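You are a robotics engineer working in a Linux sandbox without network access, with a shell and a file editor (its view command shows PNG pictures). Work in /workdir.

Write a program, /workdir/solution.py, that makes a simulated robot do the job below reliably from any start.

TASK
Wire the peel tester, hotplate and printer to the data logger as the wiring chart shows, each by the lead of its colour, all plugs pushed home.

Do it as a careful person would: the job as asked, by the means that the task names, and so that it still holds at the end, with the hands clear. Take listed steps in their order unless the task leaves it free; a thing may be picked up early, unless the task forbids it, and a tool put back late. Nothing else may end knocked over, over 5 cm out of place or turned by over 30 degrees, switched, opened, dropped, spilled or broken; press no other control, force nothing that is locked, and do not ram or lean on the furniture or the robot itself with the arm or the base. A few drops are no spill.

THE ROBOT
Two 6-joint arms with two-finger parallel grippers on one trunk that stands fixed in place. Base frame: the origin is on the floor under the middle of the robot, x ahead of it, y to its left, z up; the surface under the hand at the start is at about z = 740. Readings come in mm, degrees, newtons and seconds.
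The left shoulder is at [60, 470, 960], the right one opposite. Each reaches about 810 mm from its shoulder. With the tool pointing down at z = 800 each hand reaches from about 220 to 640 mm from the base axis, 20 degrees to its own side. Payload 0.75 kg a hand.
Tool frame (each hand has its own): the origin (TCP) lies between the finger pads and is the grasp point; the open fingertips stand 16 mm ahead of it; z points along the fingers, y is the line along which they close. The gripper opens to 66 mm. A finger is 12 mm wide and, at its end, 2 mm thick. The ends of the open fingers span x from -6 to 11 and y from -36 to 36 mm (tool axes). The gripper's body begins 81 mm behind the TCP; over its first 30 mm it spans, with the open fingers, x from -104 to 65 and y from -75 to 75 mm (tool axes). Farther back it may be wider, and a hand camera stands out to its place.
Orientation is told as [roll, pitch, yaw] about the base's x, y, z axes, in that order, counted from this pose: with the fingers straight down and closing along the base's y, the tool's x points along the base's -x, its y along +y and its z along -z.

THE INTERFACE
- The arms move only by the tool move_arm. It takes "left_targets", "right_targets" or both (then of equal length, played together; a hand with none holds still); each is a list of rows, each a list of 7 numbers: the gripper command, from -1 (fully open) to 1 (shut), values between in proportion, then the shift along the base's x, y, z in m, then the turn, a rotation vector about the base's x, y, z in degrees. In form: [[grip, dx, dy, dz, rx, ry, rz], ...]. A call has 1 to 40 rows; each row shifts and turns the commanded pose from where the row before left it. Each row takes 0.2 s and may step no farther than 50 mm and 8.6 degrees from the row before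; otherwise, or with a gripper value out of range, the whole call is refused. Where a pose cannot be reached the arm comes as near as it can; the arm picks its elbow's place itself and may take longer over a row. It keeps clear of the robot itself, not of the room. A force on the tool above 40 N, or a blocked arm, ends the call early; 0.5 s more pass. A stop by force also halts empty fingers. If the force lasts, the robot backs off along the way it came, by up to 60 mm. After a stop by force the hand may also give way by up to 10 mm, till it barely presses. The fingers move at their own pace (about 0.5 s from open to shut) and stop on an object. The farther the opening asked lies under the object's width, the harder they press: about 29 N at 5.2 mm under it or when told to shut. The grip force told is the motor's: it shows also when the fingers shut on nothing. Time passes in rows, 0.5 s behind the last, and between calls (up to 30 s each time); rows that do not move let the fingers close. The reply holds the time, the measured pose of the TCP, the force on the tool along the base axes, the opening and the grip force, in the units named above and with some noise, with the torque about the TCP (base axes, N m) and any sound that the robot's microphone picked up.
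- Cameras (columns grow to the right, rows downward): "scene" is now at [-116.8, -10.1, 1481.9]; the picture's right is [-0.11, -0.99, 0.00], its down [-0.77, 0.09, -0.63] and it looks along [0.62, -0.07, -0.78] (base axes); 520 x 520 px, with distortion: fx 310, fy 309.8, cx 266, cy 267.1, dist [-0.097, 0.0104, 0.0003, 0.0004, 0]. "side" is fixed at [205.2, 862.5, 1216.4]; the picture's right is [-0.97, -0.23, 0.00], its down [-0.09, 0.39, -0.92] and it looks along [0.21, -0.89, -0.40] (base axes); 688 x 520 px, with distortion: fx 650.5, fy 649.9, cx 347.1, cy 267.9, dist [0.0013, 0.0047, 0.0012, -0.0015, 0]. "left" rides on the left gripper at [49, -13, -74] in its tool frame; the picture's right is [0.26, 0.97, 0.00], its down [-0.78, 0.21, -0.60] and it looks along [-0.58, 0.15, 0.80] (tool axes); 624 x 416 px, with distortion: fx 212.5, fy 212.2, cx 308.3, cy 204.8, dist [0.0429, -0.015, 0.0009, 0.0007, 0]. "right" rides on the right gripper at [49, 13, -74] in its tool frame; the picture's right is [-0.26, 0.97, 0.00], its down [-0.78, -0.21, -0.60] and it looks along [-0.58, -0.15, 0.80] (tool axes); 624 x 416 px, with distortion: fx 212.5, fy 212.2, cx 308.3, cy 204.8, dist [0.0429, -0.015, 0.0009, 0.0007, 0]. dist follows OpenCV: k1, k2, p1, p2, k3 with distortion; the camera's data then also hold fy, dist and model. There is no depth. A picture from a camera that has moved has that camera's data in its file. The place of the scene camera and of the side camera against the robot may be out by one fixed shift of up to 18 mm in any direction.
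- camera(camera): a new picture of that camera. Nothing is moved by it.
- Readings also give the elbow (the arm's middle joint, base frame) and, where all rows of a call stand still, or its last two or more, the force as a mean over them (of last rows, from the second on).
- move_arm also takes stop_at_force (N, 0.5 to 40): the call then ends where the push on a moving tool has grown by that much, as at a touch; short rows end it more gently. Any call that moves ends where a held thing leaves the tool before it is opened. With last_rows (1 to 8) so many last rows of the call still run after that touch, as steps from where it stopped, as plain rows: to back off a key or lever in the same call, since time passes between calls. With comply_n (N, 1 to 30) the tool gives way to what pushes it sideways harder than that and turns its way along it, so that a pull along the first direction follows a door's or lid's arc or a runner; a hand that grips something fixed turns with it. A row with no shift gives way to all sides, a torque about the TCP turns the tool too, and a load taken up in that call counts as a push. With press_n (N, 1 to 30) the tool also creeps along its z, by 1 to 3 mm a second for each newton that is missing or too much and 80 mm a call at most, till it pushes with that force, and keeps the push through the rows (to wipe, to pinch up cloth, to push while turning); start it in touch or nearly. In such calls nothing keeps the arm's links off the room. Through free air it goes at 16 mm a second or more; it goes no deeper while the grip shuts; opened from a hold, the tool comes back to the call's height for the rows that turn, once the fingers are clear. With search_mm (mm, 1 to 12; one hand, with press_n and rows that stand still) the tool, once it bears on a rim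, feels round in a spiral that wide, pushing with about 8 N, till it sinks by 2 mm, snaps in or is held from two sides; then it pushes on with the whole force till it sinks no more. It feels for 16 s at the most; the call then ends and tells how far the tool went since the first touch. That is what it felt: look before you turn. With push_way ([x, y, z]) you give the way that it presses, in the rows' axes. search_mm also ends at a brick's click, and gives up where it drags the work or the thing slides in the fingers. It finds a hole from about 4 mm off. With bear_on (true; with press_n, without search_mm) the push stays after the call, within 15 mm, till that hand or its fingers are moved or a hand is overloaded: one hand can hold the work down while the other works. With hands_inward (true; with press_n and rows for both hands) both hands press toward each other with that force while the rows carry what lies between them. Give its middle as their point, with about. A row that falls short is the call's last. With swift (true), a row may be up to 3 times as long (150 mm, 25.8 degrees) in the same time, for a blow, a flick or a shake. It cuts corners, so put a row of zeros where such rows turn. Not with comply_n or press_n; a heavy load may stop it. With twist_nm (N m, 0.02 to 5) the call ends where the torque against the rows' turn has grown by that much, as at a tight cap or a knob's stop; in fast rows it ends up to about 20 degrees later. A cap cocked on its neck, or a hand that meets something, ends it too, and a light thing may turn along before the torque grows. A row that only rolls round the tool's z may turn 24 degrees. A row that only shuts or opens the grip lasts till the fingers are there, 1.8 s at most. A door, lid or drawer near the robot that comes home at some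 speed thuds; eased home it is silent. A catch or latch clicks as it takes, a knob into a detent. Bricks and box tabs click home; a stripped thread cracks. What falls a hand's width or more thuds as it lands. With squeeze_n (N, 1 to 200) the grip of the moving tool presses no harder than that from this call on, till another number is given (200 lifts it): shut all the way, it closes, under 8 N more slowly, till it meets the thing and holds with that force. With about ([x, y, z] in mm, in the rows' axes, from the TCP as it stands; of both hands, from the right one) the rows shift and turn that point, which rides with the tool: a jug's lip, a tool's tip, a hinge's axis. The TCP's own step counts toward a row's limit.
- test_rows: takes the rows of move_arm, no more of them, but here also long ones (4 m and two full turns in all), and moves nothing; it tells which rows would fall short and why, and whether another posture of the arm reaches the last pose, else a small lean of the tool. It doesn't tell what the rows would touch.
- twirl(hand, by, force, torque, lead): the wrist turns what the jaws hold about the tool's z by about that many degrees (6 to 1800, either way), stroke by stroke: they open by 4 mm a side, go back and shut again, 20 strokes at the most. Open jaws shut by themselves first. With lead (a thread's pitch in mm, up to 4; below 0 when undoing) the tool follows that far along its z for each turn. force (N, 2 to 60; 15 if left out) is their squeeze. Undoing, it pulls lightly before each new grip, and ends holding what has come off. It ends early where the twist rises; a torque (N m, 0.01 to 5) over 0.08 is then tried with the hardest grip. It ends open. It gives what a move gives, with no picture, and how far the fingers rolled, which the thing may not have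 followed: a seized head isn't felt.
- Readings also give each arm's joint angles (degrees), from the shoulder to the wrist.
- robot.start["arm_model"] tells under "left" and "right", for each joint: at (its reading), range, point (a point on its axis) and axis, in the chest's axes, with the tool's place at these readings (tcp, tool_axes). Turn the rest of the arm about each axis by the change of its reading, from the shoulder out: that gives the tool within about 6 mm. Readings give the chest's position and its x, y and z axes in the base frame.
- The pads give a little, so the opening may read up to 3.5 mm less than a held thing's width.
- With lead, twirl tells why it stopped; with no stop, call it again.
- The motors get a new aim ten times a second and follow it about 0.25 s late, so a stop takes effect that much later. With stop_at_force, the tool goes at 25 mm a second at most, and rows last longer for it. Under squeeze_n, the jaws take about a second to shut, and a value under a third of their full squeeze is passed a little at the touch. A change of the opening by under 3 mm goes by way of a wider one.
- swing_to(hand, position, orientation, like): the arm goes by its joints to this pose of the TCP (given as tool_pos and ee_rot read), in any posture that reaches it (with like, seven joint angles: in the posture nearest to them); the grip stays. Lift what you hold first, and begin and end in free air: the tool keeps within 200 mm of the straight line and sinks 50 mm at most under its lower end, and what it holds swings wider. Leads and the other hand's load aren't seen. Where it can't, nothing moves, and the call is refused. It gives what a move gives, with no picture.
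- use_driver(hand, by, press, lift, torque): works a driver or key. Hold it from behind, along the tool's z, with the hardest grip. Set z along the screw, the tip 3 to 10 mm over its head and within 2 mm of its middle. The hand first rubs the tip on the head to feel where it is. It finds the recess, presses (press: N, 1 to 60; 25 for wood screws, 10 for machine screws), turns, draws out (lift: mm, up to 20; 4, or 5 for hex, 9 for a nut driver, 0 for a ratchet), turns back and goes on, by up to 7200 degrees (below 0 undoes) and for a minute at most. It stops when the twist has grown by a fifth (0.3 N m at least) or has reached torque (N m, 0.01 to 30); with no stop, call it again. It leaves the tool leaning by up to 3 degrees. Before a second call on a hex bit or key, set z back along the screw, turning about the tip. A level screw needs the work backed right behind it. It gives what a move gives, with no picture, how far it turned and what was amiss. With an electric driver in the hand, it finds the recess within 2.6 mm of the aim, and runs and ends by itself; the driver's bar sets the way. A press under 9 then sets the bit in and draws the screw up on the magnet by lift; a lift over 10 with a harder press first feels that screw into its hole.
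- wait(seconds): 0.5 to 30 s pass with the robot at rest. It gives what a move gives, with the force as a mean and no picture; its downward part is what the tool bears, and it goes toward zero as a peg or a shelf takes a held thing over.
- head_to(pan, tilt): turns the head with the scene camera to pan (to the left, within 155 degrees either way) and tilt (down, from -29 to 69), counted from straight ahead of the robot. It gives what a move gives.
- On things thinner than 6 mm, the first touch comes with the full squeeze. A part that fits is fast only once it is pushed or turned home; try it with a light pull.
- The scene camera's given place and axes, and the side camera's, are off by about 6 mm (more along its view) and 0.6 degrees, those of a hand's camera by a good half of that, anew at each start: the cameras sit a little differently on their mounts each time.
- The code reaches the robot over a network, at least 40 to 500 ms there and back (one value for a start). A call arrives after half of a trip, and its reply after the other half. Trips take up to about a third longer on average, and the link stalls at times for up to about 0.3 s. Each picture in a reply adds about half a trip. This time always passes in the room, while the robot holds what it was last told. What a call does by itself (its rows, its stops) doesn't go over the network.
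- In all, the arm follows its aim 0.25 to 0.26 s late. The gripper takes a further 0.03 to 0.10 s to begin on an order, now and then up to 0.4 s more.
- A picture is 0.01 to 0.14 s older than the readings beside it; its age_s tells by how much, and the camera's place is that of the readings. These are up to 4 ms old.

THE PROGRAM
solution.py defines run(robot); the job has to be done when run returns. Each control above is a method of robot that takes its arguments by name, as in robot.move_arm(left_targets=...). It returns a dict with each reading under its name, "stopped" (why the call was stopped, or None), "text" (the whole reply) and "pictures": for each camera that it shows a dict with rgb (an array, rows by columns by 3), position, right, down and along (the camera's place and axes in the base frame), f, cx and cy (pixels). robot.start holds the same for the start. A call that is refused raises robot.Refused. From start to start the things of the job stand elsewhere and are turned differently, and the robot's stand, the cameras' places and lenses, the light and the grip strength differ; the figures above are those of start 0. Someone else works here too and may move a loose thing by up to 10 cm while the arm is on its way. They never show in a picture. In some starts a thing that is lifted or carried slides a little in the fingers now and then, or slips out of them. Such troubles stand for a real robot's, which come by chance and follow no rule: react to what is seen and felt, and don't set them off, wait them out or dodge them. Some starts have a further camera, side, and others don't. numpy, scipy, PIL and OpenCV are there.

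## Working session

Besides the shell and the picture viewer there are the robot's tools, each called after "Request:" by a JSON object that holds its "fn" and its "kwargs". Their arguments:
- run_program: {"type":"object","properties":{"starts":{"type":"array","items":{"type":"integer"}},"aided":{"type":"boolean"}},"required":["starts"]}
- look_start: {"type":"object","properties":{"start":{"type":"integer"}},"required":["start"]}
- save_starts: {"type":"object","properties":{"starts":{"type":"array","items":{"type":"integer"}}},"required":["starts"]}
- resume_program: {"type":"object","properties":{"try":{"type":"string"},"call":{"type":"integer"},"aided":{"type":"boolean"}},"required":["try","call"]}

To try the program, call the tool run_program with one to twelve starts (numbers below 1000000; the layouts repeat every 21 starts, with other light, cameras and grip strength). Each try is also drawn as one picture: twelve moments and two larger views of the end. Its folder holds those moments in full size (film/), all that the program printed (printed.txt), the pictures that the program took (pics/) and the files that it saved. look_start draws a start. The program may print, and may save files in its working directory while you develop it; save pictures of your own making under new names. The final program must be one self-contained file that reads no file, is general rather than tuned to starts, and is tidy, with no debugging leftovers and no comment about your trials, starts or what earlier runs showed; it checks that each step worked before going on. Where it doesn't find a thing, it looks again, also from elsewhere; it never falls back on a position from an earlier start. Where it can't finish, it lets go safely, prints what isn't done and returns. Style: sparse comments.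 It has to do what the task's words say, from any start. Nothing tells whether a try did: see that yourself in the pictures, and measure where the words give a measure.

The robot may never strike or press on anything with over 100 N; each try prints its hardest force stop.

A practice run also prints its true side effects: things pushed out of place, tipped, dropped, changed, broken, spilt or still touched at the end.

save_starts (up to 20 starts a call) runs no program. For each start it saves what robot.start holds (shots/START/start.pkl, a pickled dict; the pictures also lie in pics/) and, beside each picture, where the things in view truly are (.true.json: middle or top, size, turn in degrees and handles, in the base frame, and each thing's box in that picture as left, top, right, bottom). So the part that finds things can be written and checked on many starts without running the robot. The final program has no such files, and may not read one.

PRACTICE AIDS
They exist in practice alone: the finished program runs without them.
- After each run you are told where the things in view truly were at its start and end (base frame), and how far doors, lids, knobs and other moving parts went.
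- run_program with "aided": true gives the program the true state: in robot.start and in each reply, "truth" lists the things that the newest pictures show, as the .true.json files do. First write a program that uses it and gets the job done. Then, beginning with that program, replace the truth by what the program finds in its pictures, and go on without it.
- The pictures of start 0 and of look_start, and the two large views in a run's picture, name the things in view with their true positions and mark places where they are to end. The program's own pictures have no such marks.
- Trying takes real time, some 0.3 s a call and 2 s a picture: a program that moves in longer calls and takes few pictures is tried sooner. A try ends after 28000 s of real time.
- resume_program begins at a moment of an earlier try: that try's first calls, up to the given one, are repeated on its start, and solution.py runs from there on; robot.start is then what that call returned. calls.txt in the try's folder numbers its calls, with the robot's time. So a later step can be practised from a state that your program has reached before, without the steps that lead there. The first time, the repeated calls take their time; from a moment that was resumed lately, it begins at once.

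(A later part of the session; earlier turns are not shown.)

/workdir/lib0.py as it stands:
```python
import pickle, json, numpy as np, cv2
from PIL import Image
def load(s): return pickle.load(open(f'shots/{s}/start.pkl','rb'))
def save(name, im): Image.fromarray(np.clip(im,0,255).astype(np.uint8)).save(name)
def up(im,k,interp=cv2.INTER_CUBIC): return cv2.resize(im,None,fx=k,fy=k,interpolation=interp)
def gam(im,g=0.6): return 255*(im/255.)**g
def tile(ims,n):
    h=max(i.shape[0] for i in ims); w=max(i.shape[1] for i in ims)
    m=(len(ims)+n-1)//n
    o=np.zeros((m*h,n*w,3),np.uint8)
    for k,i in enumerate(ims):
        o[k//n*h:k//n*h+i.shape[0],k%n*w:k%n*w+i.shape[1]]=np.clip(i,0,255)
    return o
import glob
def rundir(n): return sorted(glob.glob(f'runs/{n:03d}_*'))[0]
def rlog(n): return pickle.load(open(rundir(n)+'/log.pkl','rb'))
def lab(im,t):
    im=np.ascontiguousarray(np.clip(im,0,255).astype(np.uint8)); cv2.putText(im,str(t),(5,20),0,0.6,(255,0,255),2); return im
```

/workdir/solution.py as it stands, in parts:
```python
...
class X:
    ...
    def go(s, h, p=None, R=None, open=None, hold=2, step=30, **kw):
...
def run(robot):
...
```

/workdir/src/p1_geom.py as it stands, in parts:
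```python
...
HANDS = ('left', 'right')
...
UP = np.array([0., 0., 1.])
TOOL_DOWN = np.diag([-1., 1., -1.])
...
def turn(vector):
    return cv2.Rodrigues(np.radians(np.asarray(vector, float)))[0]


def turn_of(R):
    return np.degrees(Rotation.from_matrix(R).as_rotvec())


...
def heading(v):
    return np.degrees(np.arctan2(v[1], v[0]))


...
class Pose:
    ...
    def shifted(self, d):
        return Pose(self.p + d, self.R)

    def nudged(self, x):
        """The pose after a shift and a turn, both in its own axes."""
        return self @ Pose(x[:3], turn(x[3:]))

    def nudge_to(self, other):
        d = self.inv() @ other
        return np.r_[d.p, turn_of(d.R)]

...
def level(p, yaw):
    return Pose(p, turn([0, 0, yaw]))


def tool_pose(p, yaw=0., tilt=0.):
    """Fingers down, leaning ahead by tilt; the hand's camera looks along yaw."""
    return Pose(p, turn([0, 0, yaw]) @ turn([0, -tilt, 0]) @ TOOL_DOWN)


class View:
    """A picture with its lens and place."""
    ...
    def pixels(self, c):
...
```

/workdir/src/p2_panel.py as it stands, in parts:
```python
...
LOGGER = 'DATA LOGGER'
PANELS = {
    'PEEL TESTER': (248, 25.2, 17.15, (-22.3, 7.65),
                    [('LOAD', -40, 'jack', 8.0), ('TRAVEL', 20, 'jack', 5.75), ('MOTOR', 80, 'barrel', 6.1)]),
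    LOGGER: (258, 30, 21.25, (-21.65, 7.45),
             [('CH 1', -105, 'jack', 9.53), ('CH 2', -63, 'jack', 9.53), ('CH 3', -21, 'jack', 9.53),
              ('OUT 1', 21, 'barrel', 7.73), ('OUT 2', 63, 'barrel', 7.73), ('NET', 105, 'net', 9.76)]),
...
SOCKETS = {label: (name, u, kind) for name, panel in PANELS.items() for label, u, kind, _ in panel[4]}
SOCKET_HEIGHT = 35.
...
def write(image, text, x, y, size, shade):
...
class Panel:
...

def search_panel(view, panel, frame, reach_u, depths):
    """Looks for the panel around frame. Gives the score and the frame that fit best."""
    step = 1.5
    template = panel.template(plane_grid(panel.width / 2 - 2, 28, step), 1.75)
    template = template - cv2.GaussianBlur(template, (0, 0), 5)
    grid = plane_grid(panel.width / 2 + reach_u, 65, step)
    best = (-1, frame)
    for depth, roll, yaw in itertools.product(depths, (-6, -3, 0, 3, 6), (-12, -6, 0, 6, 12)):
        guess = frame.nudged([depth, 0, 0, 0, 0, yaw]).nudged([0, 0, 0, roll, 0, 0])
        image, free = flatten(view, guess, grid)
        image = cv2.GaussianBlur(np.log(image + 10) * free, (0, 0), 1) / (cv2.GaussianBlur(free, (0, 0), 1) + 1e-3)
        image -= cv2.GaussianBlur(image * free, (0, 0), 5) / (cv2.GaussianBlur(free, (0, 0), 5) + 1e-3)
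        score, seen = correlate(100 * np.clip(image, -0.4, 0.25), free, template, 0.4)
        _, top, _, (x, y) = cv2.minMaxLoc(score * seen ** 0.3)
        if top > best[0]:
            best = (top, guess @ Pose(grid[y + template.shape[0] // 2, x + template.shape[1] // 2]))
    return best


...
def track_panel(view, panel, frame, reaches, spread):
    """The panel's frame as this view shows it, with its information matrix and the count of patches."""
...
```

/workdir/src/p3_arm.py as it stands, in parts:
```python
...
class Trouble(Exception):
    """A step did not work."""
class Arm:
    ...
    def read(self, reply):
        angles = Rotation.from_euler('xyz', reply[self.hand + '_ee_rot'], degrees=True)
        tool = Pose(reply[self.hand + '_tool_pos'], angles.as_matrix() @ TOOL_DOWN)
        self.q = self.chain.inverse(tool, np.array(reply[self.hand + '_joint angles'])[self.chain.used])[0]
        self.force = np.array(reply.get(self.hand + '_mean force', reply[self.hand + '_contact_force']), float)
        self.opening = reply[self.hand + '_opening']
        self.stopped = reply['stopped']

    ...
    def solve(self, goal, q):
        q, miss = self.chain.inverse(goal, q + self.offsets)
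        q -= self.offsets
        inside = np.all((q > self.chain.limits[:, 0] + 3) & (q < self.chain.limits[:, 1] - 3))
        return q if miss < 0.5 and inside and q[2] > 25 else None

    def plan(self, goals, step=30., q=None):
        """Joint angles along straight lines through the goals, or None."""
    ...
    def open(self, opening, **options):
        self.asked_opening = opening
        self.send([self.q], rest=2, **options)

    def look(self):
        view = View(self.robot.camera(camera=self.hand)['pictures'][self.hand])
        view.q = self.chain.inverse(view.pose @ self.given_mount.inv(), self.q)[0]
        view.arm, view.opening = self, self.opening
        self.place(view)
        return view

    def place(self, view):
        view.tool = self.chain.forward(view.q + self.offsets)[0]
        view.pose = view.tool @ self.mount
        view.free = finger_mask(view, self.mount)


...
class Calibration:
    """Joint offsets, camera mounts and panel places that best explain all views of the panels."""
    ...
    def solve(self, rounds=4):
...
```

```bash
cd /workdir; cat > src/dev_rec.py <<'E'

# ---- development harness
import pickle, sys, types, time, io, traceback
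np.set_printoptions(precision=2, suppress=True, linewidth=220)
_log = []
_rec = None
def note(*a):
    _log.append('[%s] ' % (_rec.n if _rec else '') + ' '.join(('%.2f' % x if isinstance(x, float) else str(x)) for x in a).replace('  ', ' '))
    if _rec is None: print(_log[-1])
def _register():
    m = types.ModuleType('sol'); sys.modules['sol'] = m
    for k, v in list(globals().items()):
        if isinstance(v, type) and v.__module__ in (globals().get('__name__'), 'builtins', 'sol') and k[0].isupper():
            try: v.__module__ = 'sol'; setattr(m, k, v)
            except TypeError: pass
class _P(pickle.Pickler):
    def persistent_id(s, o):
        if isinstance(o, Recorder): return 'robot'
        if isinstance(o, Panel): return 'panel:' + o.name
def _loads(path, robot):
    _register()
    class U(pickle.Unpickler):
        def persistent_load(s, i): return robot if i == 'robot' else Panel(i[6:])
    return U(open(path, 'rb')).load()
def checkpoint(state, tag=''):
    if _rec is None: return
    _register(); note('checkpoint', tag)
    with open('ck_%d.pkl' % _rec.n, 'wb') as f: _P(f).dump(state)
    _rec.dump()
class Recorder:
    def __init__(s, robot, n=0):
        global _rec
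        _rec = s
        s._r = robot; s.calls = {}; s.start = robot.start; s.Refused = robot.Refused; s.n = n; s.truth = robot.start.get('truth'); s.t0 = time.time()
    def __getattr__(s, name):
        if name.startswith('_'): raise AttributeError(name)
        def call(**kw):
            s.n += 1; t = time.time()
            r = getattr(s._r, name)(**kw)
            e = {k: v for k, v in r.items() if k != 'pictures'}
            e['pictures'] = {c: {k: v for k, v in p.items() if k != 'rgb'} for c, p in (r.get('pictures') or {}).items()}
            if r.get('truth') is not None: s.truth = r['truth']
            s.calls[s.n] = (name, kw, e, time.time() - t)
            return r
        return call
    def dump(s):
        pickle.dump(s.calls, open('calls.pkl', 'wb')); open('log.txt', 'w').write('\n'.join(_log) + '\n')
def harness(robot, main, resume=None):
    r = Recorder(robot, resume[1] if resume else 0)
    try:
        if resume: main(r, _loads('/workdir/runs/%s/ck_%d.pkl' % resume, r))
        else: main(r)
    except Exception:
        note(traceback.format_exc()); print(traceback.format_exc()[-700:])
    finally:
        note('wall', time.time() - r.t0, 'in calls', sum(c[3] for c in r.calls.values())); r.dump()
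E
cat > build.py <<'E'
import sys,glob,re
parts=[open(f).read() for f in sorted(glob.glob('src/p*.py'))]
if sys.argv[1]=='final':
    txt=''.join(parts)
    txt=''.join(l for l in txt.splitlines(True) if not l.rstrip().endswith('#dbg'))
else:
    txt=''.join(parts)+open('src/dev_rec.py').read()+'\n'+open(sys.argv[1]).read()
    if len(sys.argv)>2: txt+="\nRESUME=(%r,%d)\n"%(sys.argv[2],int(sys.argv[3]))
    else: txt+="\nRESUME=None\n"
    txt+="def run(robot): harness(robot, main, RESUME)\n"
compile(txt,'solution.py','exec')
open('solution.py','w').write(txt)
print(len(txt.splitlines()),'lines')
E
cat > dev.py <<'E'
import glob,os
os.environ['OMP_NUM_THREADS']='1'; os.environ['OPENBLAS_NUM_THREADS']='1'
from lib0 import *
for _f in sorted(glob.glob('src/p*.py'))+['src/dev_rec.py']: exec(compile(open(_f).read(),_f,'exec'))
class Run:
    def __init__(s,name):
        s.dir=sorted(glob.glob(f'runs/{name}*'))[0]; s.calls=pickle.load(open(s.dir+'/calls.pkl','rb'))
        s.cks=sorted(int(f.split('_')[-1][:-4]) for f in glob.glob(s.dir+'/ck_*.pkl')); s.first=min(s.calls)
    def pic(s,n):
        (c,p),=s.calls[n][2]['pictures'].items()
        f=f'{s.dir}/pics/{n:03d}_{c}.png'
        return dict(p,rgb=np.array(Image.open(f))[...,:3])
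    def pics(s,cam=None): return [n for n,c in s.calls.items() if c[0]=='camera' and (cam is None or c[1]['camera'] in cam)]
    def ck(s,n=None): return _loads(f'{s.dir}/ck_{s.cks[-1] if n is None else n}.pkl',s)
    def camera(s,camera): return {'pictures':{camera:s.pic(s.at)}}
    def view(s,n,rig):
        h=s.calls[n][1]['camera']
        if h not in HANDS: return View(s.pic(n))
        a=rig.arms[h]; m=[k for k in s.calls if k<n and h+'_tool_pos' in s.calls[k][2]]
        if m: a.read(s.calls[max(m)][2])
        s.at=n; a.robot=s; return a.look()
E
python3 - <<'E'
import re
s=open('/workdir/src/p2_panel.py').read()
s=s.replace("def search_panel(view, panel, frame, reach_u, depths):","def search_panel(view, panel, frame, reach_u, depths, rolls, yaws):")
s=s.replace("itertools.product(depths, (-6, -3, 0, 3, 6), (-12, -6, 0, 6, 12))","itertools.product(depths, rolls, yaws)")
open('/workdir/src/p2_panel.py','w').write(s)
s=open('/workdir/src/p1_geom.py').read()
s=s.replace('''def tool_pose(p, yaw=0., tilt=0.):
    """Fingers down, leaning ahead by tilt; the hand's camera looks along yaw."""
    return Pose(p, turn([0, 0, yaw]) @ turn([0, -tilt, 0]) @ TOOL_DOWN)''','''def tool_pose(p, yaw=0., tilt=0., lean=0.):
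    """Fingers down and ahead by tilt, the wrist to the left by lean; the hand's camera looks along yaw."""
    return Pose(p, turn([0, 0, yaw]) @ turn([-lean, 0, 0]) @ turn([0, -tilt, 0]) @ TOOL_DOWN)''')
open('/workdir/src/p1_geom.py','w').write(s)
E
cat > src/p5_rig.py <<'E'

# ---------------------------------------------------------------- the rig

TABLE = 740.


class Rig:
    def __init__(self, robot):
        self.robot = robot
        self.arms = {hand: Arm(robot, hand) for hand in HANDS}
        self.panels = {name: Panel(name) for name in PANELS}
        self.calibration = Calibration(self.arms.values(), TABLE)
        self.frames = self.calibration.frames

    def park(self, arm):
        here = arm.pose
        high = here.shifted(UP * max(0, TABLE + 130 - here.p[2]))
        arm.go(high, tool_pose([320, 400 * arm.side, TABLE + 210]), step=40, rest=0)

    def socket(self, label):
        name, u, _ = SOCKETS[label]
        return self.frames[name] @ Pose([0, -u, 0])

    def sight(self, view, reaches=(6, 2), spread=(6, 6, 6, 2, 2, 2)):
        """Feeds the known panels in this view to the calibration."""
        total = 0
        for name, frame in list(self.frames.items()):
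            frame, information, count = track_panel(view, self.panels[name], frame, reaches, spread)
            if count >= 4:
                note('  sight', name, count, self.frames[name].nudge_to(frame))  #dbg
                self.calibration.add(view, name, frame, information)
                total += count
        if total:
            self.calibration.solve(2)
            view.arm.place(view)
        return total

    def discover(self, view, name, guess, *search):
        panel = self.panels[name]
        score, frame = search_panel(view, panel, guess, *search)
        if score < 0.5:
            return False
        frame, information, count = track_panel(view, panel, frame, (8, 4, 2), [20, 20, 20, 6, 6, 6])
        note('  discover', name, score, count, len(panel.patches), frame.p, turn_of(frame.R))  #dbg
        if count < 0.7 * len(panel.patches):
            return False
        self.calibration.add(view, name, frame, information)
        self.calibration.solve()
        view.arm.place(view)
        return True

    def aim(self, arm, target, distance, yaw, tilt, lean=0.):
        """The tool's pose from which target shows beside the fingers, at that distance from the camera."""
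        R = tool_pose(target, yaw, tilt, lean).R
        return Pose(target - R @ (arm.mount.p + [0, 0, distance]), R)

    def visit(self, arm, pose, step=40.):
        if arm.plan([pose]) is None:
            return None
        arm.go(pose, step=step, rest=2)
        return arm.look()

    def find_logger(self, arm):
        for x, y, yaw in ((370, 60, 0), (430, 60, 0), (370, 150, 0), (370, 0, -15), (310, 60, 0)):
            view = self.visit(arm, tool_pose([x, y * arm.side, TABLE + 150], yaw * arm.side, 60))
            if view is None:
                continue
            if LOGGER in self.frames:
                guess, depths, yaws = self.frames[LOGGER], (-15, 0, 15), (-5, 0, 5)
            else:
                guess, depths, yaws = level([x, 0, TABLE + SOCKET_HEIGHT], 0), np.arange(40, 250, 16), range(-15, 16, 6)
            if self.discover(view, LOGGER, guess, 160, depths, (-5, 0, 5), yaws):
                return
        raise Trouble('the data logger was not found')

    def survey(self, arm):
        """Finds the instruments on this arm's side and calibrates the arm on them."""
        self.find_logger(arm)
        side = arm.side
        for along, distance, yaw, tilt, lean in ((20, 170, -10, 58, 0), (60, 170, 15, 45, 20), (60, 190, -30, 40, -10),
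                                                 (190, 180, 0, 58, 0), (290, 180, 10, 58, 0), (380, 180, 20, 58, 0),
                                                 (300, 200, 35, 40, 0), (260, 200, -30, 40, 10)):
            row = self.frames[LOGGER]
            pose = self.aim(arm, row @ [0, along * side, 0], distance, heading(row.R[:, 0]) + yaw * side, tilt, lean * side)
            view = self.visit(arm, pose)
            note('survey', arm.hand, along, view is not None)  #dbg
            if view is None:
                continue
            self.sight(view, (10, 4, 2), (10, 10, 10, 4, 4, 4))
            for name in PANELS:
                if name not in self.frames and along > 150:
                    self.discover(view, name, self.frames[LOGGER] @ Pose([0, along * side, 0]), 110,
                                  (-28, -14, 0, 14, 28), (0,), (-6, 0, 6))
        self.park(arm)
E
cat > e1.py <<'E'
def main(robot, rig=None):
    rig = Rig(robot)
    for a in rig.arms.values(): rig.park(a)
    robot.camera(camera='scene')
    for a in rig.arms.values(): rig.survey(a)
    rig.calibration.solve()
    for a in rig.arms.values(): note(a.offsets, a.given_mount.nudge_to(a.mount), a.mount.p)
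    for n, f in rig.frames.items(): note(n, f.p, heading(f.R[:, 0]))
    note(np.round(rig.calibration.misfits), rig.calibration.spread)
    for a in rig.arms.values():
        a.go(tool_pose([480, 400 * a.side, 1000], 35 * a.side, 75))
        for o in (66, 48, 34, 24, 12, 0, 66):
            a.open(o); v = a.look(); note(a.hand, o, a.opening)
        rig.park(a)
    robot.camera(camera='scene')
    checkpoint(rig)
E
python3 build.py e1.py
```

```text
692 lines
```

Request:
{"fn": "run_program", "kwargs": {"starts": [1,17], "aided": true}}

```text
start 1: the program ran to its end; ended at 94 s after 70 calls; force stops 0; side effects: none; picture: runs/006_start1/film.png
truly, at the start (base frame, mm): red lead middle [470.0, 255.0, 744.0]; red plug middle [444.0, 401.0, 746.0], turned 3.0 degrees; red plug middle [484.0, 404.0, 746.0], turned 3.0 degrees; blue lead middle [286.0, -138.0, 742.0]; blue plug middle [273.0, -289.0, 746.0], turned -177.0 degrees; blue plug middle [313.0, -287.0, 746.0], turned -177.0 degrees; black lead middle [398.0, 169.0, 743.0]; black plug middle [457.0, 306.0, 746.0], turned -29.0 degrees; black plug middle [492.0, 285.0, 746.0], turned -28.0 degrees; yellow lead middle [369.0, 207.0, 744.0]; yellow plug middle [339.0, 355.0, 746.0], turned 4.0 degrees; yellow plug middle [378.0, 359.0, 746.0], turned 4.0 degrees; orange lead middle [484.0, -212.0, 742.0]; orange plug middle [460.0, -354.0, 746.0], turned 167.0 degrees; orange plug middle [499.0, -363.0, 746.0], turned 167.0 degrees; green lead middle [350.0, -131.0, 742.0]
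truly, at the end (base frame, mm): red lead middle [470.0, 255.0, 744.0]; red plug middle [444.0, 401.0, 746.0], turned 3.0 degrees; red plug middle [484.0, 404.0, 746.0], turned 3.0 degrees; blue lead middle [286.0, -138.0, 742.0]; blue plug middle [273.0, -289.0, 746.0], turned -177.0 degrees; blue plug middle [313.0, -287.0, 746.0], turned -177.0 degrees; black lead middle [398.0, 169.0, 743.0]; black plug middle [457.0, 306.0, 746.0], turned -29.0 degrees; black plug middle [492.0, 285.0, 746.0], turned -28.0 degrees; yellow lead middle [369.0, 207.0, 744.0]; yellow plug middle [339.0, 355.0, 746.0], turned 4.0 degrees; yellow plug middle [378.0, 359.0, 746.0], turned 4.0 degrees; orange lead middle [484.0, -212.0, 742.0]; orange plug middle [460.0, -354.0, 746.0], turned 167.0 degrees; orange plug middle [499.0, -363.0, 746.0], turned 167.0 degrees; green lead middle [350.0, -131.0, 742.0]

start 17: the program ran to its end; ended at 105 s after 70 calls; force stops 0; side effects: none; picture: runs/006_start17/film.png
truly, at the start (base frame, mm): red lead middle [351.0, 217.0, 743.0]; red plug middle [388.0, 362.0, 746.0], turned -21.0 degrees; red plug middle [425.0, 347.0, 746.0], turned -21.0 degrees; blue lead middle [313.0, -273.0, 742.0]; blue plug middle [298.0, -424.0, 746.0], turned -178.0 degrees; blue plug middle [338.0, -423.0, 746.0], turned -178.0 degrees; black lead middle [355.0, 90.0, 742.0]; black plug middle [388.0, 236.0, 746.0], turned -21.0 degrees; black plug middle [426.0, 221.0, 746.0], turned -21.0 degrees; yellow lead middle [240.0, 77.0, 742.0]; yellow plug middle [206.0, 225.0, 746.0], turned 5.0 degrees; yellow plug middle [246.0, 229.0, 746.0], turned 5.0 degrees; orange lead middle [397.0, -108.0, 742.0]; orange plug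 middle [364.0, -254.0, 747.0], turned 175.0 degrees; orange plug middle [404.0, -257.0, 746.0], turned 175.0 degrees; green lead middle [369.0, -277.0, 745.0]
truly, at the end (base frame, mm): red lead middle [351.0, 217.0, 743.0]; red plug middle [388.0, 362.0, 746.0], turned -21.0 degrees; red plug middle [425.0, 347.0, 746.0], turned -21.0 degrees; blue lead middle [313.0, -273.0, 742.0]; blue plug middle [298.0, -424.0, 746.0], turned -178.0 degrees; blue plug middle [338.0, -423.0, 746.0], turned -178.0 degrees; black lead middle [355.0, 90.0, 742.0]; black plug middle [388.0, 236.0, 746.0], turned -21.0 degrees; black plug middle [426.0, 221.0, 746.0], turned -21.0 degrees; yellow lead middle [240.0, 77.0, 742.0]; yellow plug middle [206.0, 225.0, 746.0], turned 5.0 degrees; yellow plug middle [246.0, 229.0, 746.0], turned 5.0 degrees; orange lead middle [397.0, -108.0, 742.0]; orange plug middle [364.0, -254.0, 747.0], turned 175.0 degrees; orange plug middle [404.0, -257.0, 746.0], turned 175.0 degrees; green lead middle [369.0, -277.0, 745.0]
```

```bash
cd /workdir; cat runs/006_start1/log.txt; cat runs/006_start17/log.txt
```

```text
[5]  discover DATA LOGGER 0.72 24 24 [548.4  8.78 787.95] [-2.8 -0.74 3.93]
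[7] survey left 20 True
[7]  sight DATA LOGGER 19 [-1.45 -7.21 -3.39 -0.24 0.11 0.11]
[9] survey left 60 True
[9]  sight DATA LOGGER 8 [ 1.07 0.44 0.85 -0.09 0.31 -0.3 ]
[11] survey left 60 True
[11]  sight DATA LOGGER 24 [-0.36 0.84 -0.08 -0.01 0.06 -0.05]
[13] survey left 190 True
[13]  sight DATA LOGGER 4 [ 0.29 -0.98 -0.37 -0.31 0.02 -0.64]
[13]  discover PEEL TESTER 0.87 15 15 [539.96 289.86 774.98] [-0.04 0.01 0.08]
[13]  discover HOTPLATE 0.77 3 11 [544.44 303.35 772.06] [-1.74 3.98 -2.71]
[13]  discover PRINTER 0.72 2 7 [544.18 278.77 771.69] [-0.46 -0.14 -0.52]
[15] survey left 290 True
[15]  sight PEEL TESTER 10 [ 0.31 -0.11 -0.3  0.08 0.12 0.13]
[15]  discover HOTPLATE 0.77 3 11 [549.78 302.28 768.54] [-0.52 9.1 -0.98]
[15]  discover PRINTER 0.68 0 7 [539.92 269.82 774.46] [0.  0.  0.11]
[17] survey left 380 True
[17]  discover PRINTER 0.50 0 7 [540.17 333.7 775.08] [0.  0.  0.11]
[19] survey left 300 True
[19]  sight PEEL TESTER 10 [ 0.07 0.24 0.22 0.01 0.23 -0.12]
[19]  discover HOTPLATE 0.77 3 11 [546.08 304.73 766.97] [-1.28 3.53 -1.03]
[19]  discover PRINTER 0.68 1 7 [560.6 351.18 746.17] [15.32 4.33 -2.18]
[19] survey left 260 False
[22]  discover DATA LOGGER 0.72 24 24 [530.06 11.11 782.43] [ 1.65 -0.59 0.46]
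[24] survey right 20 True
[24]  sight DATA LOGGER 18 [-1.28 -0.08 -1.45 -0.04 0.1  0.03]
[26] survey right 60 True
[26]  sight DATA LOGGER 8 [ 0.36 -0.2  0.42 -0.37 0.1 -0.57]
[28] survey right 60 True
[28]  sight DATA LOGGER 24 [ 1.13 0.11 0.36 -0.12 0.09 -0.18]
[28]  sight PEEL TESTER 4 [ 1.26 -2.27 1.27 -0.03 0.01 -0.25]
[30] survey right 190 True
[30]  sight DATA LOGGER 5 [-0.97 -0.43 0.58 -0.06 -0.23 0.03]
[30]  discover HOTPLATE 0.81 11 11 [ 535.72 -232.61 775.28] [ 0.18 0.07 -0.23]
[30]  discover PRINTER 0.60 1 7 [ 542.17 -267.79 770.61] [0.  0.  5.63]
[32] survey right 290 True
[32]  sight HOTPLATE 4 [-0.35 -0.39 0.1 -0.28 -0.41 -0.58]
[32]  discover PRINTER 0.87 7 7 [ 533.95 -377.83 775.32] [ 0.14 -0.13 -0.21]
[34] survey right 380 True
[34]  sight PRINTER 4 [ 0.17 0.02 0.51 -0.01 -0.26 -0.32]
[36] survey right 300 True
[36]  sight PRINTER 7 [-0.2  0.64 0.65 0.66 0.38 0.03]
[36] survey right 260 False
[37] [ 0.39 -0.09 0.57 -0.13 -2.27 -3.91] [ 3.11 -0.97 0.89 -0.11 -0.12 -0.07] [ 49.1 -10.35 -73.29]
[37] [-0.84 0.04 -0.17 1.3  0.54 -2.25] [-1.39 -2.53 2.17 0.05 0.09 0.04] [ 50.37 11.01 -70.87]
[37] DATA LOGGER [537.26 -2.58 774.95] -0.36
[37] PEEL TESTER [538.91 287.08 774.98] -0.40
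[37] HOTPLATE [ 535.76 -232.86 775.06] -0.39
[37] PRINTER [ 534.57 -377.92 775.37] -0.34
[37] [3. 1. 1. 1. 0. 0. 1. 1. 0. 2. 5. 1. 1. 4. 1. 1. 1. 0. 7.] [0.14 0.2 0.27 0.12 0.09 0.44 0.63 0.72 0.72 0.11 0.26 0.33 0.12 0.19 0.25 0.11 0.08 0.43 0.72 0.75 0.95 0.12 0.25 0.32 1.32 1.45 0.42 0.17 1.31 1.4 0.44 0.19 1.5 1.42 0.44 0.27 1.68 1.29 0.45 0.33]
[40] left 66 65.80
[42] left 48 47.90
[44] left 34 34.00
[46] left 24 24.00
[48] left 12 12.10
[50] left 0 0.30
[52] left 66 65.50
[56] right 66 66.10
[58] right 48 47.80
[60] right 34 33.90
[62] right 24 24.00
[64] right 12 12.10
[66] right 0 0.00
[68] right 66 65.60
[70] checkpoint 
[70] wall 76.17 in calls 60.26
[5]  discover DATA LOGGER 0.77 24 24 [488.74 -8.47 784.03] [ 3.87 -3.01 -3.11]
[7] survey left 20 True
[7]  sight DATA LOGGER 19 [-0.4  2.66 0.11 0.2 -0.27 0.03]
[9] survey left 60 True
[9]  sight DATA LOGGER 7 [-0.65 -1.54 0.9 -0.25 0.15 -0.45]
[11] survey left 60 True
[11]  sight DATA LOGGER 24 [0.81 0.76 0.13 0.14 0.01 0.07]
[13] survey left 190 True
[13]  discover PEEL TESTER 0.87 15 15 [488.49 279.88 775.8 ] [-0.04 -0.15 -0.85]
[13]  discover HOTPLATE 0.74 2 11 [494.65 294.45 771.29] [-1.21 0.01 -2.73]
[13]  discover PRINTER 0.71 1 7 [485.68 265.63 777.33] [ 0.18 0.07 -0.96]
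[15] survey left 290 True
[15]  sight PEEL TESTER 12 [ 0.21 0.24 0.52 -0.04 0.03 -0.06]
[15]  discover HOTPLATE 0.76 2 11 [498.02 292.72 769.28] [-0.44 0.  -1.64]
[15]  discover PRINTER 0.70 0 7 [487.56 260.74 776.25] [ 0.  0.  -0.95]
[17] survey left 380 True
[19] survey left 300 True
[19]  sight PEEL TESTER 10 [-0.03 0.06 0.55 0.08 -0.07 0.02]
[19]  discover HOTPLATE 0.77 3 11 [494.63 294.17 767.59] [-1.21 3.04 -1.9 ]
[19]  discover PRINTER 0.67 0 7 [488.18 259.66 776.21] [ 0.  0.  -0.99]
[19] survey left 260 False
[22]  discover DATA LOGGER 0.69 18 24 [477.1  1.66 768.2 ] [0.75 2.58 0.19]
[24] survey right 20 True
[24]  sight DATA LOGGER 21 [-0.69 -0.08 -1.33 -0.15 0.16 0. ]
[26] survey right 60 True
[26]  sight DATA LOGGER 8 [-0.08 -0.52 -0.96 -0.45 0.16 -0.51]
[28] survey right 60 True
[28]  sight DATA LOGGER 24 [-1.54 -1.4 -1.4 -0.09 0.33 0.04]
[28]  sight PEEL TESTER 4 [-2.49 -4.99 -0.9 -0.17 0.47 -0.24]
[30] survey right 190 True
[30]  sight DATA LOGGER 4 [-2.32 -1.27 -1.15 -0.33 -0.14 -0.23]
[30]  discover HOTPLATE 0.86 11 11 [ 485.29 -235.26 774.39] [ 0.12 0.11 -0.39]
[30]  discover PRINTER 0.59 0 7 [ 492.64 -271.01 769.45] [0.  0.  5.45]
[32] survey right 290 True
[32]  discover PRINTER 0.85 7 7 [ 483.75 -380.54 774.45] [-0.06 0.01 -0.58]
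[34] survey right 380 True
[34]  sight PRINTER 4 [ 0.17 -0.72 -0.93 -0.3  0.16 -0.15]
[36] survey right 300 True
[36]  sight PRINTER 7 [-1.13 -0.26 -0.18 0.03 0.43 0.03]
[36] survey right 260 False
[37] [-0.52 -0.14 -0.02 3.33 -1.74 2.26] [ 0.97 1.36 3.4 -0.01 -0.22 -0.23] [ 46.14 -10.29 -72.72]
[37] [-0.32 0.56 -0.33 -1.56 1.74 0.63] [-0.86 -0.3 -1.92 -0.54 0.08 0.09] [ 49.65 12.93 -75.54]
[37] DATA LOGGER [487.17 -5.41 775.19] -0.61
[37] PEEL TESTER [489.52 284.69 775.68] -0.61
[37] HOTPLATE [ 484.54 -235.51 774.88] -0.55
[37] PRINTER [ 482.36 -380.71 774.53] -0.51
[37] [1. 0. 2. 0. 1. 0. 1. 1. 1. 5. 2. 2. 3. 1. 1. 2. 2.] [0.18 0.22 0.29 0.13 0.11 0.45 0.62 0.72 0.72 0.11 0.26 0.33 0.14 0.21 0.3 0.11 0.09 0.45 0.73 0.72 0.99 0.13 0.26 0.33 1.66 1.71 0.44 0.21 1.45 1.68 0.45 0.23 1.94 1.78 0.47 0.34 2.11 1.49 0.45 0.33]
[40] left 66 65.80
[42] left 48 48.20
[44] left 34 34.00
[46] left 24 24.00
[48] left 12 12.30
[50] left 0 0.00
[52] left 66 66.20
[56] right 66 66.20
[58] right 48 48.00
[60] right 34 34.10
[62] right 24 24.10
[64] right 12 12.20
[66] right 0 0.00
[68] right 66 66.00
[70] checkpoint 
[70] wall 80.75 in calls 63.98
```

```bash
cd /workdir; python3 -c "
exec(open('dev.py').read())
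R=Run('006_start1')
save('v/a.png',tile([lab(gam(R.pic(i)['rgb'],.6),i) for i in (41,45,47,49,51,65)],2))
"
```

```text
Traceback (most recent call last):
  File "<string>", line 4, in <module>
    save('v/a.png',tile([lab(gam(R.pic(i)['rgb'],.6),i) for i in (41,45,47,49,51,65)],2))
                                 ~~~~~^^^
  File "<string>", line 10, in pic
ValueError: not enough values to unpack (expected 1, got 0)
```

View /workdir/v/a.png

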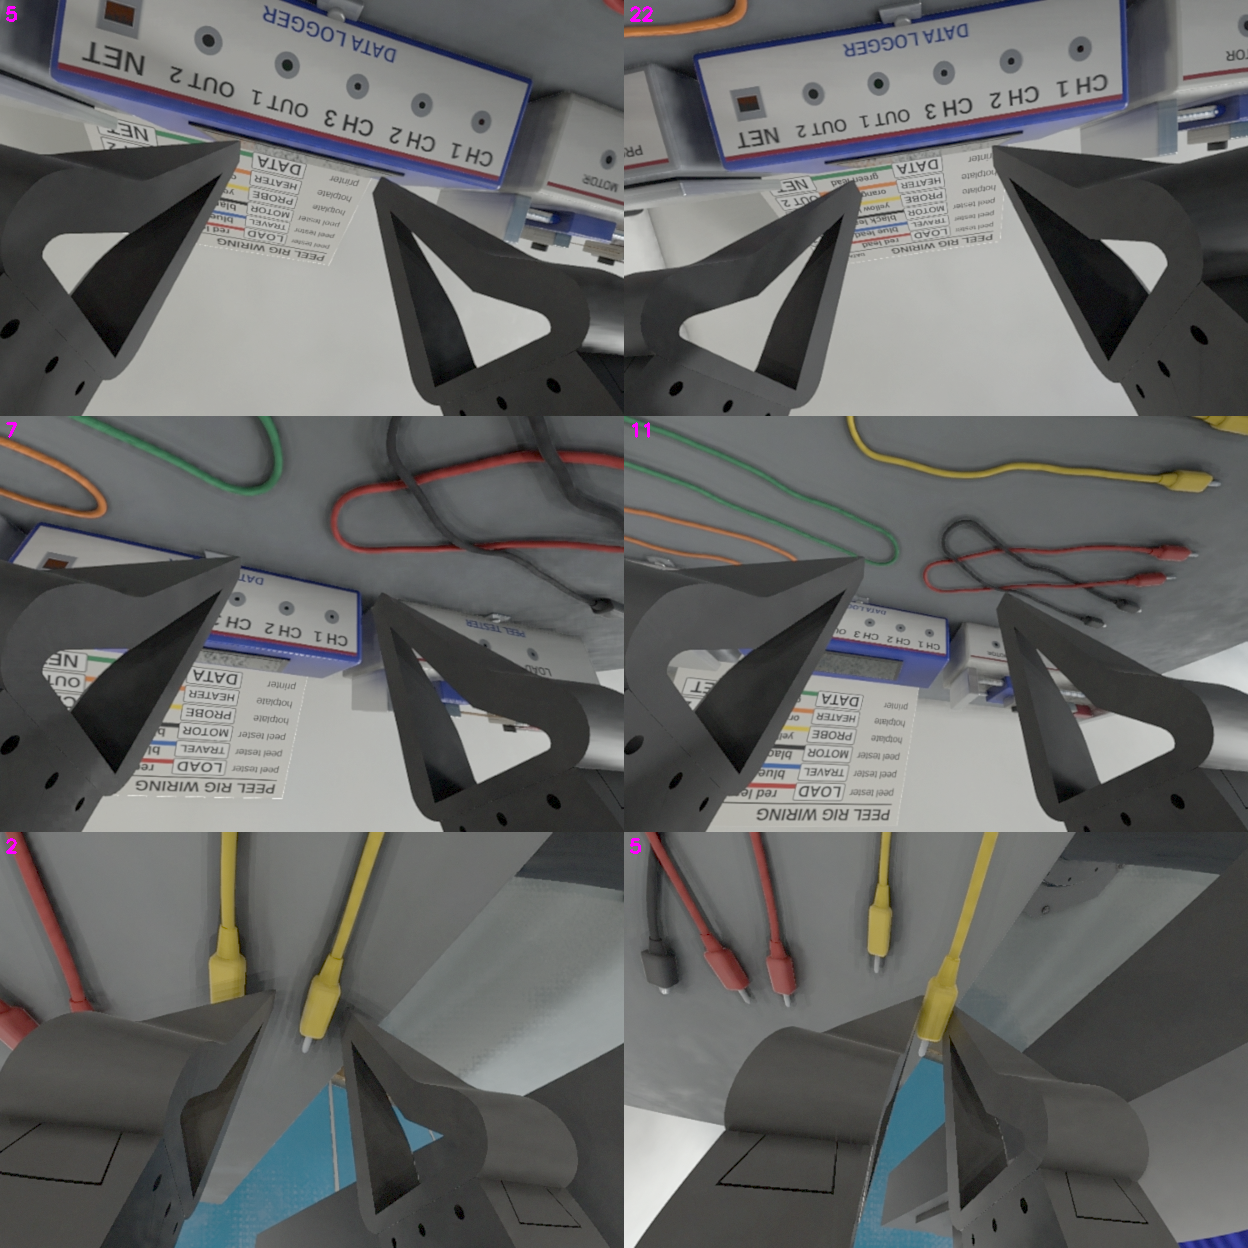

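```bash
cd /workdir; python3 -c "
exec(open('dev.py').read())
R=Run('006_start1')
save('v/a.png',tile([lab(gam(R.pic(i)['rgb'],.6),i) for i in (40,44,48,64)],2))
"
```

```text
Traceback (most recent call last):
  File "<string>", line 4, in <module>
    save('v/a.png',tile([lab(gam(R.pic(i)['rgb'],.6),i) for i in (40,44,48,64)],2))
                                 ~~~~~^^^
  File "<string>", line 12, in pic
FileNotFoundError: [Errno 2] No such file or directory: 'runs/006_start1/pics/040_left.png'
```

View /workdir/v/a.png

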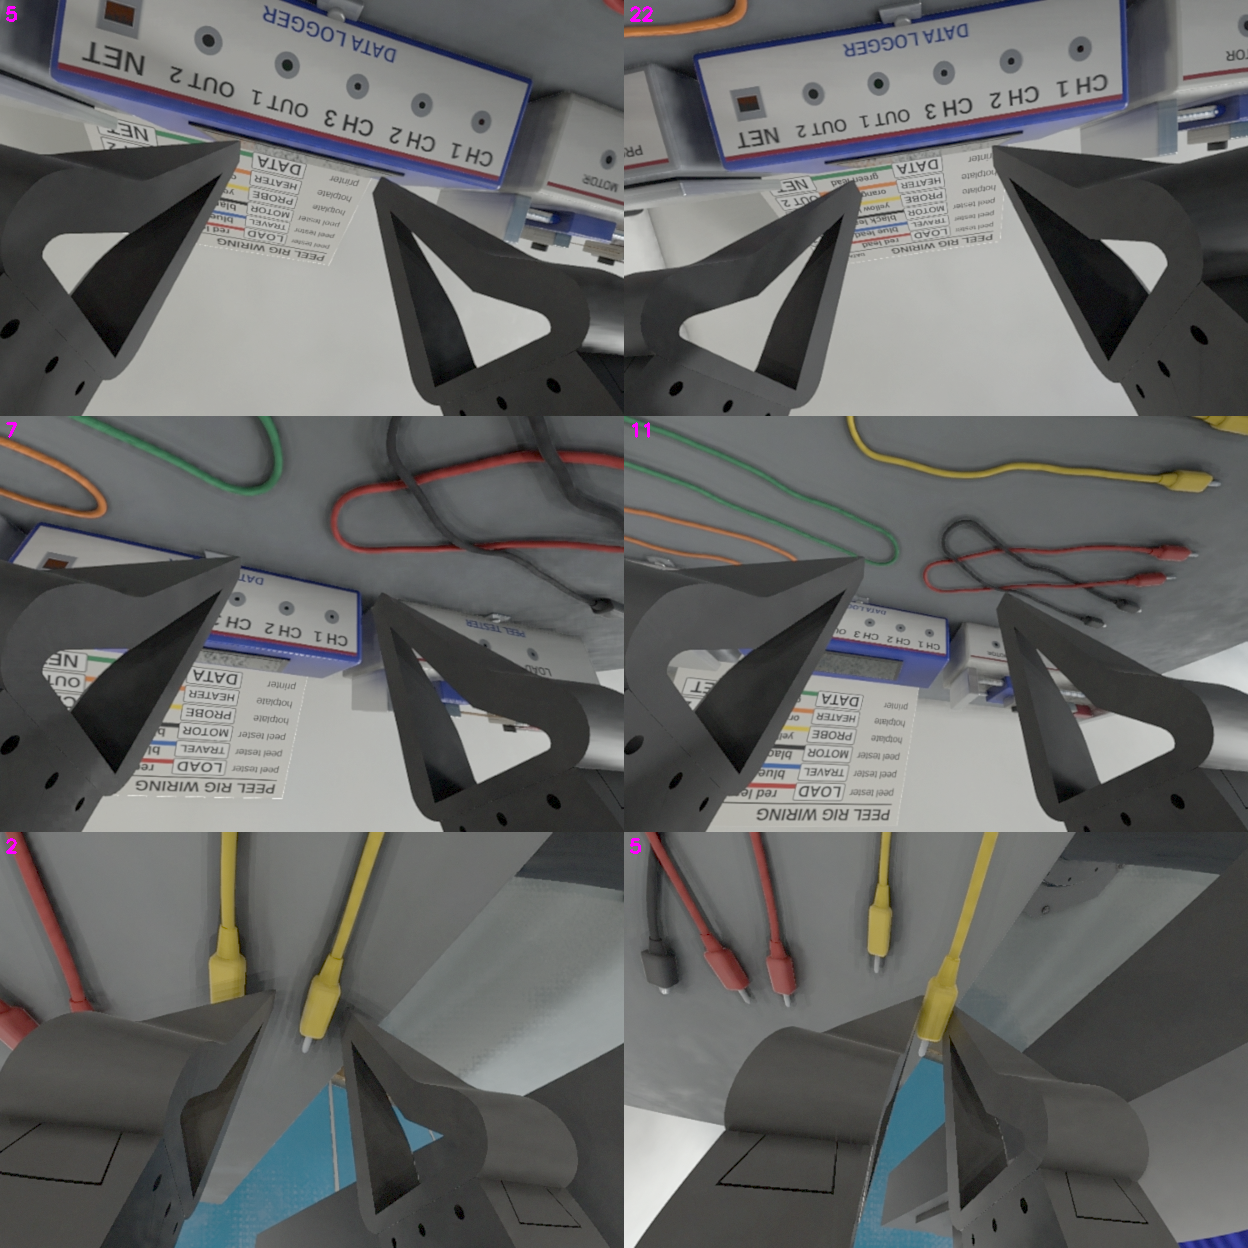

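```bash
cd /workdir; ls runs/006_start1/pics | grep png | tr '\n' ' '; python3 -c "
exec(open('dev.py').read())
R=Run('006_start1'); print(R.pics())"
```

```text
000_left.png 000_right.png 000_scene.png 000_side.png 004_scene.png 006_left.png 009_left.png 011_left.png 014_left.png 016_left.png 019_left.png 021_left.png 023_left.png 027_right.png 030_right.png 032_right.png 035_right.png 037_right.png 040_right.png 042_right.png 044_right.png 049_left.png 052_left.png 054_left.png 056_left.png 058_left.png 061_left.png 063_left.png 068_right.png 071_right.png 073_right.png 075_right.png 077_right.png 079_right.png 082_right.png 084_scene.png [3, 5, 7, 9, 11, 13, 15, 17, 19, 22, 24, 26, 28, 30, 32, 34, 36, 40, 42, 44, 46, 48, 50, 52, 56, 58, 60, 62, 64, 66, 68, 70]
```

```bash
cd /workdir; python3 - <<'E'
s=open('dev.py').read()
s=s.replace("""f=f'{s.dir}/pics/{n:03d}_{c}.png'""","""fs=sorted((f for f in glob.glob(s.dir+'/pics/*.png') if '/000_' not in f),key=lambda f:int(os.path.basename(f).split('_')[0])); ps=s.pics(); f=fs[ps.index(n)+len(fs)-len(ps)]; assert c in f""")
open('dev.py','w').write(s)
E
python3 -c "
exec(open('dev.py').read())
R=Run('006_start1')
save('v/a.png',tile([lab(gam(R.pic(i)['rgb'],.6),i) for i in (40,44,48,64)],2))
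" && echo ok
```

```text
ok
```

View /workdir/v/a.png

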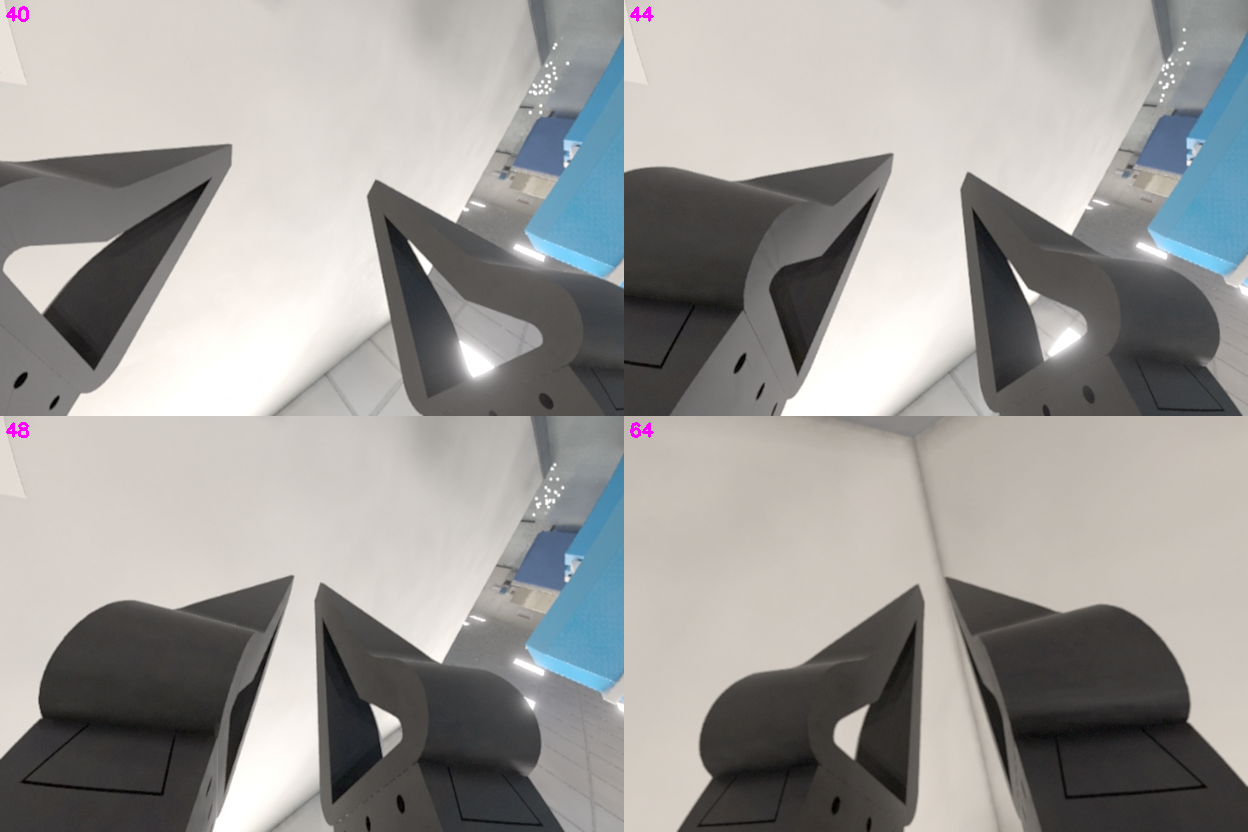

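```bash
cd /workdir; cat > fg1.py <<'E'
exec(open('dev.py').read())
from scipy.optimize import least_squares
from scipy.ndimage import binary_fill_holes
def ray(v,uv):
    K=np.array([[v.f[0],0,v.centre[0]],[0,v.f[1],v.centre[1]],[0,0,1]])
    x=cv2.undistortPoints(np.array(uv,float).reshape(-1,1,2),K,v.dist).reshape(-1,2); return np.c_[x,np.ones(len(x))]
R=Run('006_start1'); rig=R.ck(); v=R.view(40,rig); m=rig.arms['left'].mount
for y,pts in ((33,[(375,181),(369,197),(410,385),(425,410),(470,257),(520,268),(560,285),(582,330),(573,365),(610,410)]),(-33,[(231,145),(231,163),(110,370),(85,392),(115,188),(50,178),(5,190)])):
    d=ray(v,pts)@m.R.T; t=(y-m.p[1])/d[:,1]; print(m.p+d*t[:,None])
D=[]
for name in ('006_start1','006_start17'):
    R=Run(name); rig=R.ck()
    for k,ns in enumerate(((40,42,44,46,48,50),(56,58,60,62,64,66))):
        for n in ns:
            v=R.view(n,rig); g=v.rgb.mean(-1); bg=np.percentile(g[:130],50)
            b=binary_fill_holes(np.pad(g<0.5*bg,1,constant_values=False))[1:-1,1:-1]
            cs=cv2.findContours(b.astype(np.uint8),cv2.RETR_EXTERNAL,cv2.CHAIN_APPROX_NONE)[0]
            p=np.concatenate([c[:,0] for c in cs if len(c)>300])
            p=p[(p[:,0]>2)&(p[:,0]<620)&(p[:,1]<412)&(p[:,1]>100)]
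            mx=cv2.dilate(g,np.ones((7,7)))
            p=p[mx[p[:,1],p[:,0]]>0.8*bg][::6]
            if k==0: p=p[p[:,0]<440]
            D.append((len(D)//6,ray(v,p)[:,:2],v.opening,v.arm.mount,v))
def parts(x):
    a,t,zt,xa,wa,za,xb,wb,zb,xc,zc,r,wc,xd,wd,zd,xe,ze=x[:18]
    A=[(a,0,zt),(-a,0,zt),(a,t,zt),(-a,t,zt),(xa,0,za),(xa,wa,za),(xb,0,zb),(xb,wb,zb)]
    B=[(xc+r*np.cos(u),y,zc+r*np.sin(u)) for u in np.radians([-60,-20,20,60,100]) for y in (0,wc)]
    C=[(xd,0,zd),(xd,wd,zd),(xd,0,zd-30),(xd,wd,zd-30),(xe,0,ze),(xe,wd,ze),(xb,0,zb),(xb,wb,zb)]
    return [np.array(P,float) for P in (A,B,C)]
def res(x):
    out=[]
    for k,p,o,m,v in D:
        mi=m.nudged(np.r_[x[18+3*k:21+3*k],0,0,0]).inv(); best=np.full(len(p),1e9)
        for s in (1,-1):
            for P in parts(x):
                c=mi@(P*[1,s,1]+[0,s*o/2,0]); q=c[:,:2]/np.maximum(c[:,2:],3)
                from scipy.spatial import ConvexHull
                e=ConvexHull(q).equations; best=np.minimum(best,(p@e[:,:2].T+e[:,2]).max(1))
        out.append(best*212)
    return np.r_[np.concatenate(out),x[18:]*6,(x[:18]-x0[:18])*.3]
x0=np.r_[5,2,16,10,18,-28,-18,18,-45,10,-42,12,22,18,24,-52,-18,-55,np.zeros(12)]
s=least_squares(res,x0,loss='soft_l1',max_nfev=60); x=s.x; print(x[:18],x[18:].reshape(4,3),np.percentile(abs(s.fun),[50,90,99]))
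for P in parts(x): print(np.round(P,1).tolist())
ims=[]
for k,p,o,m,v in [D[i] for i in (0,4,8,22)]:
    im=np.ascontiguousarray(gam(v.rgb).astype(np.uint8)); mi=m.nudged(np.r_[x[18+3*k:21+3*k],0,0,0]).inv()
    for s in (1,-1):
        for P in parts(x):
            t=np.linspace(0,1,12)[:,None,None,None]; Q=(P[:,None]*t+P[None]*(1-t)).reshape(-1,3)
            q=v.pixels(mi@(Q*[1,s,1]+[0,s*o/2,0])); q=q[q[:,0]>-2999]
            cv2.polylines(im,[cv2.convexHull(q.astype(np.int32))],True,(255,0,0))
    ims.append(im)
save('v/a.png',tile(ims,2))
E
python3 fg1.py
```

```text
[[  7.51  33.    14.62]
 [ -0.4   33.    12.36]
 [-12.81  33.   -55.76]
 [-10.    33.   -60.89]
 [ 22.01  33.   -42.11]
 [ 28.08  33.   -49.31]
 [ 30.62  33.   -54.17]
 [ 28.47  33.   -59.63]
 [ 24.42  33.   -62.42]
 [ 24.8   33.   -67.47]]
[[  9.2  -33.    12.03]
 [  0.25 -33.    13.3 ]
 [ -6.18 -33.   -59.42]
 [ -2.26 -33.   -63.42]
 [ 25.9  -33.   -46.9 ]
 [ 31.7  -33.   -53.89]
 [ 32.68 -33.   -57.6 ]]
[  4.67   0.07  15.72  14.7   21.53 -33.43 -14.53  18.52 -47.4   14.33 -48.81   9.81  23.64  16.17  24.25 -59.16 -15.74 -52.45] [[-0.03  2.04  5.74]
 [ 0.83  4.11  4.42]
 [-1.88  2.62  5.04]
 [-0.54  2.49  4.91]] [ 1.58 11.81 47.41]
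[[4.7, 0.0, 15.7], [-4.7, 0.0, 15.7], [4.7, 0.1, 15.7], [-4.7, 0.1, 15.7], [14.7, 0.0, -33.4], [14.7, 21.5, -33.4], [-14.5, 0.0, -47.4], [-14.5, 18.5, -47.4]]
[[19.2, 0.0, -57.3], [19.2, 23.6, -57.3], [23.5, 0.0, -52.2], [23.5, 23.6, -52.2], [23.5, 0.0, -45.5], [23.5, 23.6, -45.5], [19.2, 0.0, -40.3], [19.2, 23.6, -40.3], [12.6, 0.0, -39.1], [12.6, 23.6, -39.1]]
[[16.2, 0.0, -59.2], [16.2, 24.3, -59.2], [16.2, 0.0, -89.2], [16.2, 24.3, -89.2], [-15.7, 0.0, -52.4], [-15.7, 24.3, -52.4], [-14.5, 0.0, -47.4], [-14.5, 18.5, -47.4]]
```

```bash
cd /workdir; cat > fg2.py <<'E'
exec(open('dev.py').read())
X,Y,Z=np.meshgrid(np.arange(-30,45,.5),np.arange(-3,45,.5),np.arange(-72,22,.5),indexing='ij'); P=np.stack([X,Y,Z],-1).astype(np.float32)
out=np.zeros(X.shape,np.uint8); seen=np.zeros(X.shape,np.uint8)
for name in ('006_start1','006_start17'):
    R=Run(name); rig=R.ck()
    for n in (56,58,60,62,64,66):
        v=R.view(n,rig); g=v.rgb.mean(-1); bg=np.percentile(g[:130],50); b=(g>0.55*bg).astype(np.float32)
        for s in (1,-1):
            c=v.arm.mount.inv()@(P*[1,s,1]+[0,s*v.opening/2,0]); uv=v.pixels(c).reshape(X.shape[0],-1,2)
            out+=(v.at(uv,b)>0.5).reshape(X.shape); seen+=(v.at(uv,np.ones_like(b))>0.5).reshape(X.shape)
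K=(out<=1)&(seen>=6)
ims=[lab(up(np.repeat((255*K[:,j]).T[::-1,:,None],3,2).astype(np.uint8),2,cv2.INTER_NEAREST),'y%.0f'%Y[0,j,0]) for j in (4,7,10,14,20,30,40,50,60,70)]
ims+=[lab(up(np.repeat((255*K[j]).T[::-1,:,None],3,2).astype(np.uint8),2,cv2.INTER_NEAREST),'x%.0f'%X[j,0,0]) for j in (40,60,75,90,110)]
save('v/a.png',tile(ims,5))
for z in range(16,-72,-6):
    k=int((z+72)*2); s=K[:,:,k]
    if s.any(): print(z,'x',X[:,:,k][s].min(),X[:,:,k][s].max(),'y',Y[:,:,k][s].min(),Y[:,:,k][s].max())
E
python3 fg2.py
```

```text
16 x -30.0 7.5 y 1.0 44.5
10 x -30.0 9.5 y 0.5 44.5
4 x -30.0 11.5 y 0.5 44.5
-2 x -30.0 13.5 y 1.0 44.5
-8 x -30.0 15.5 y 1.5 44.5
-14 x -30.0 17.0 y 1.5 44.5
-20 x -30.0 19.0 y 2.0 44.5
-26 x -30.0 21.0 y 2.5 44.5
-32 x -30.0 23.0 y 3.0 44.5
-38 x -30.0 24.5 y 3.5 40.0
-44 x -30.0 26.5 y 4.0 44.5
-50 x -30.0 29.5 y 4.5 44.5
-56 x -30.0 34.5 y 4.5 44.5
-62 x -30.0 33.0 y 5.5 44.5
-68 x 0.5 43.5 y -1.5 31.0
```

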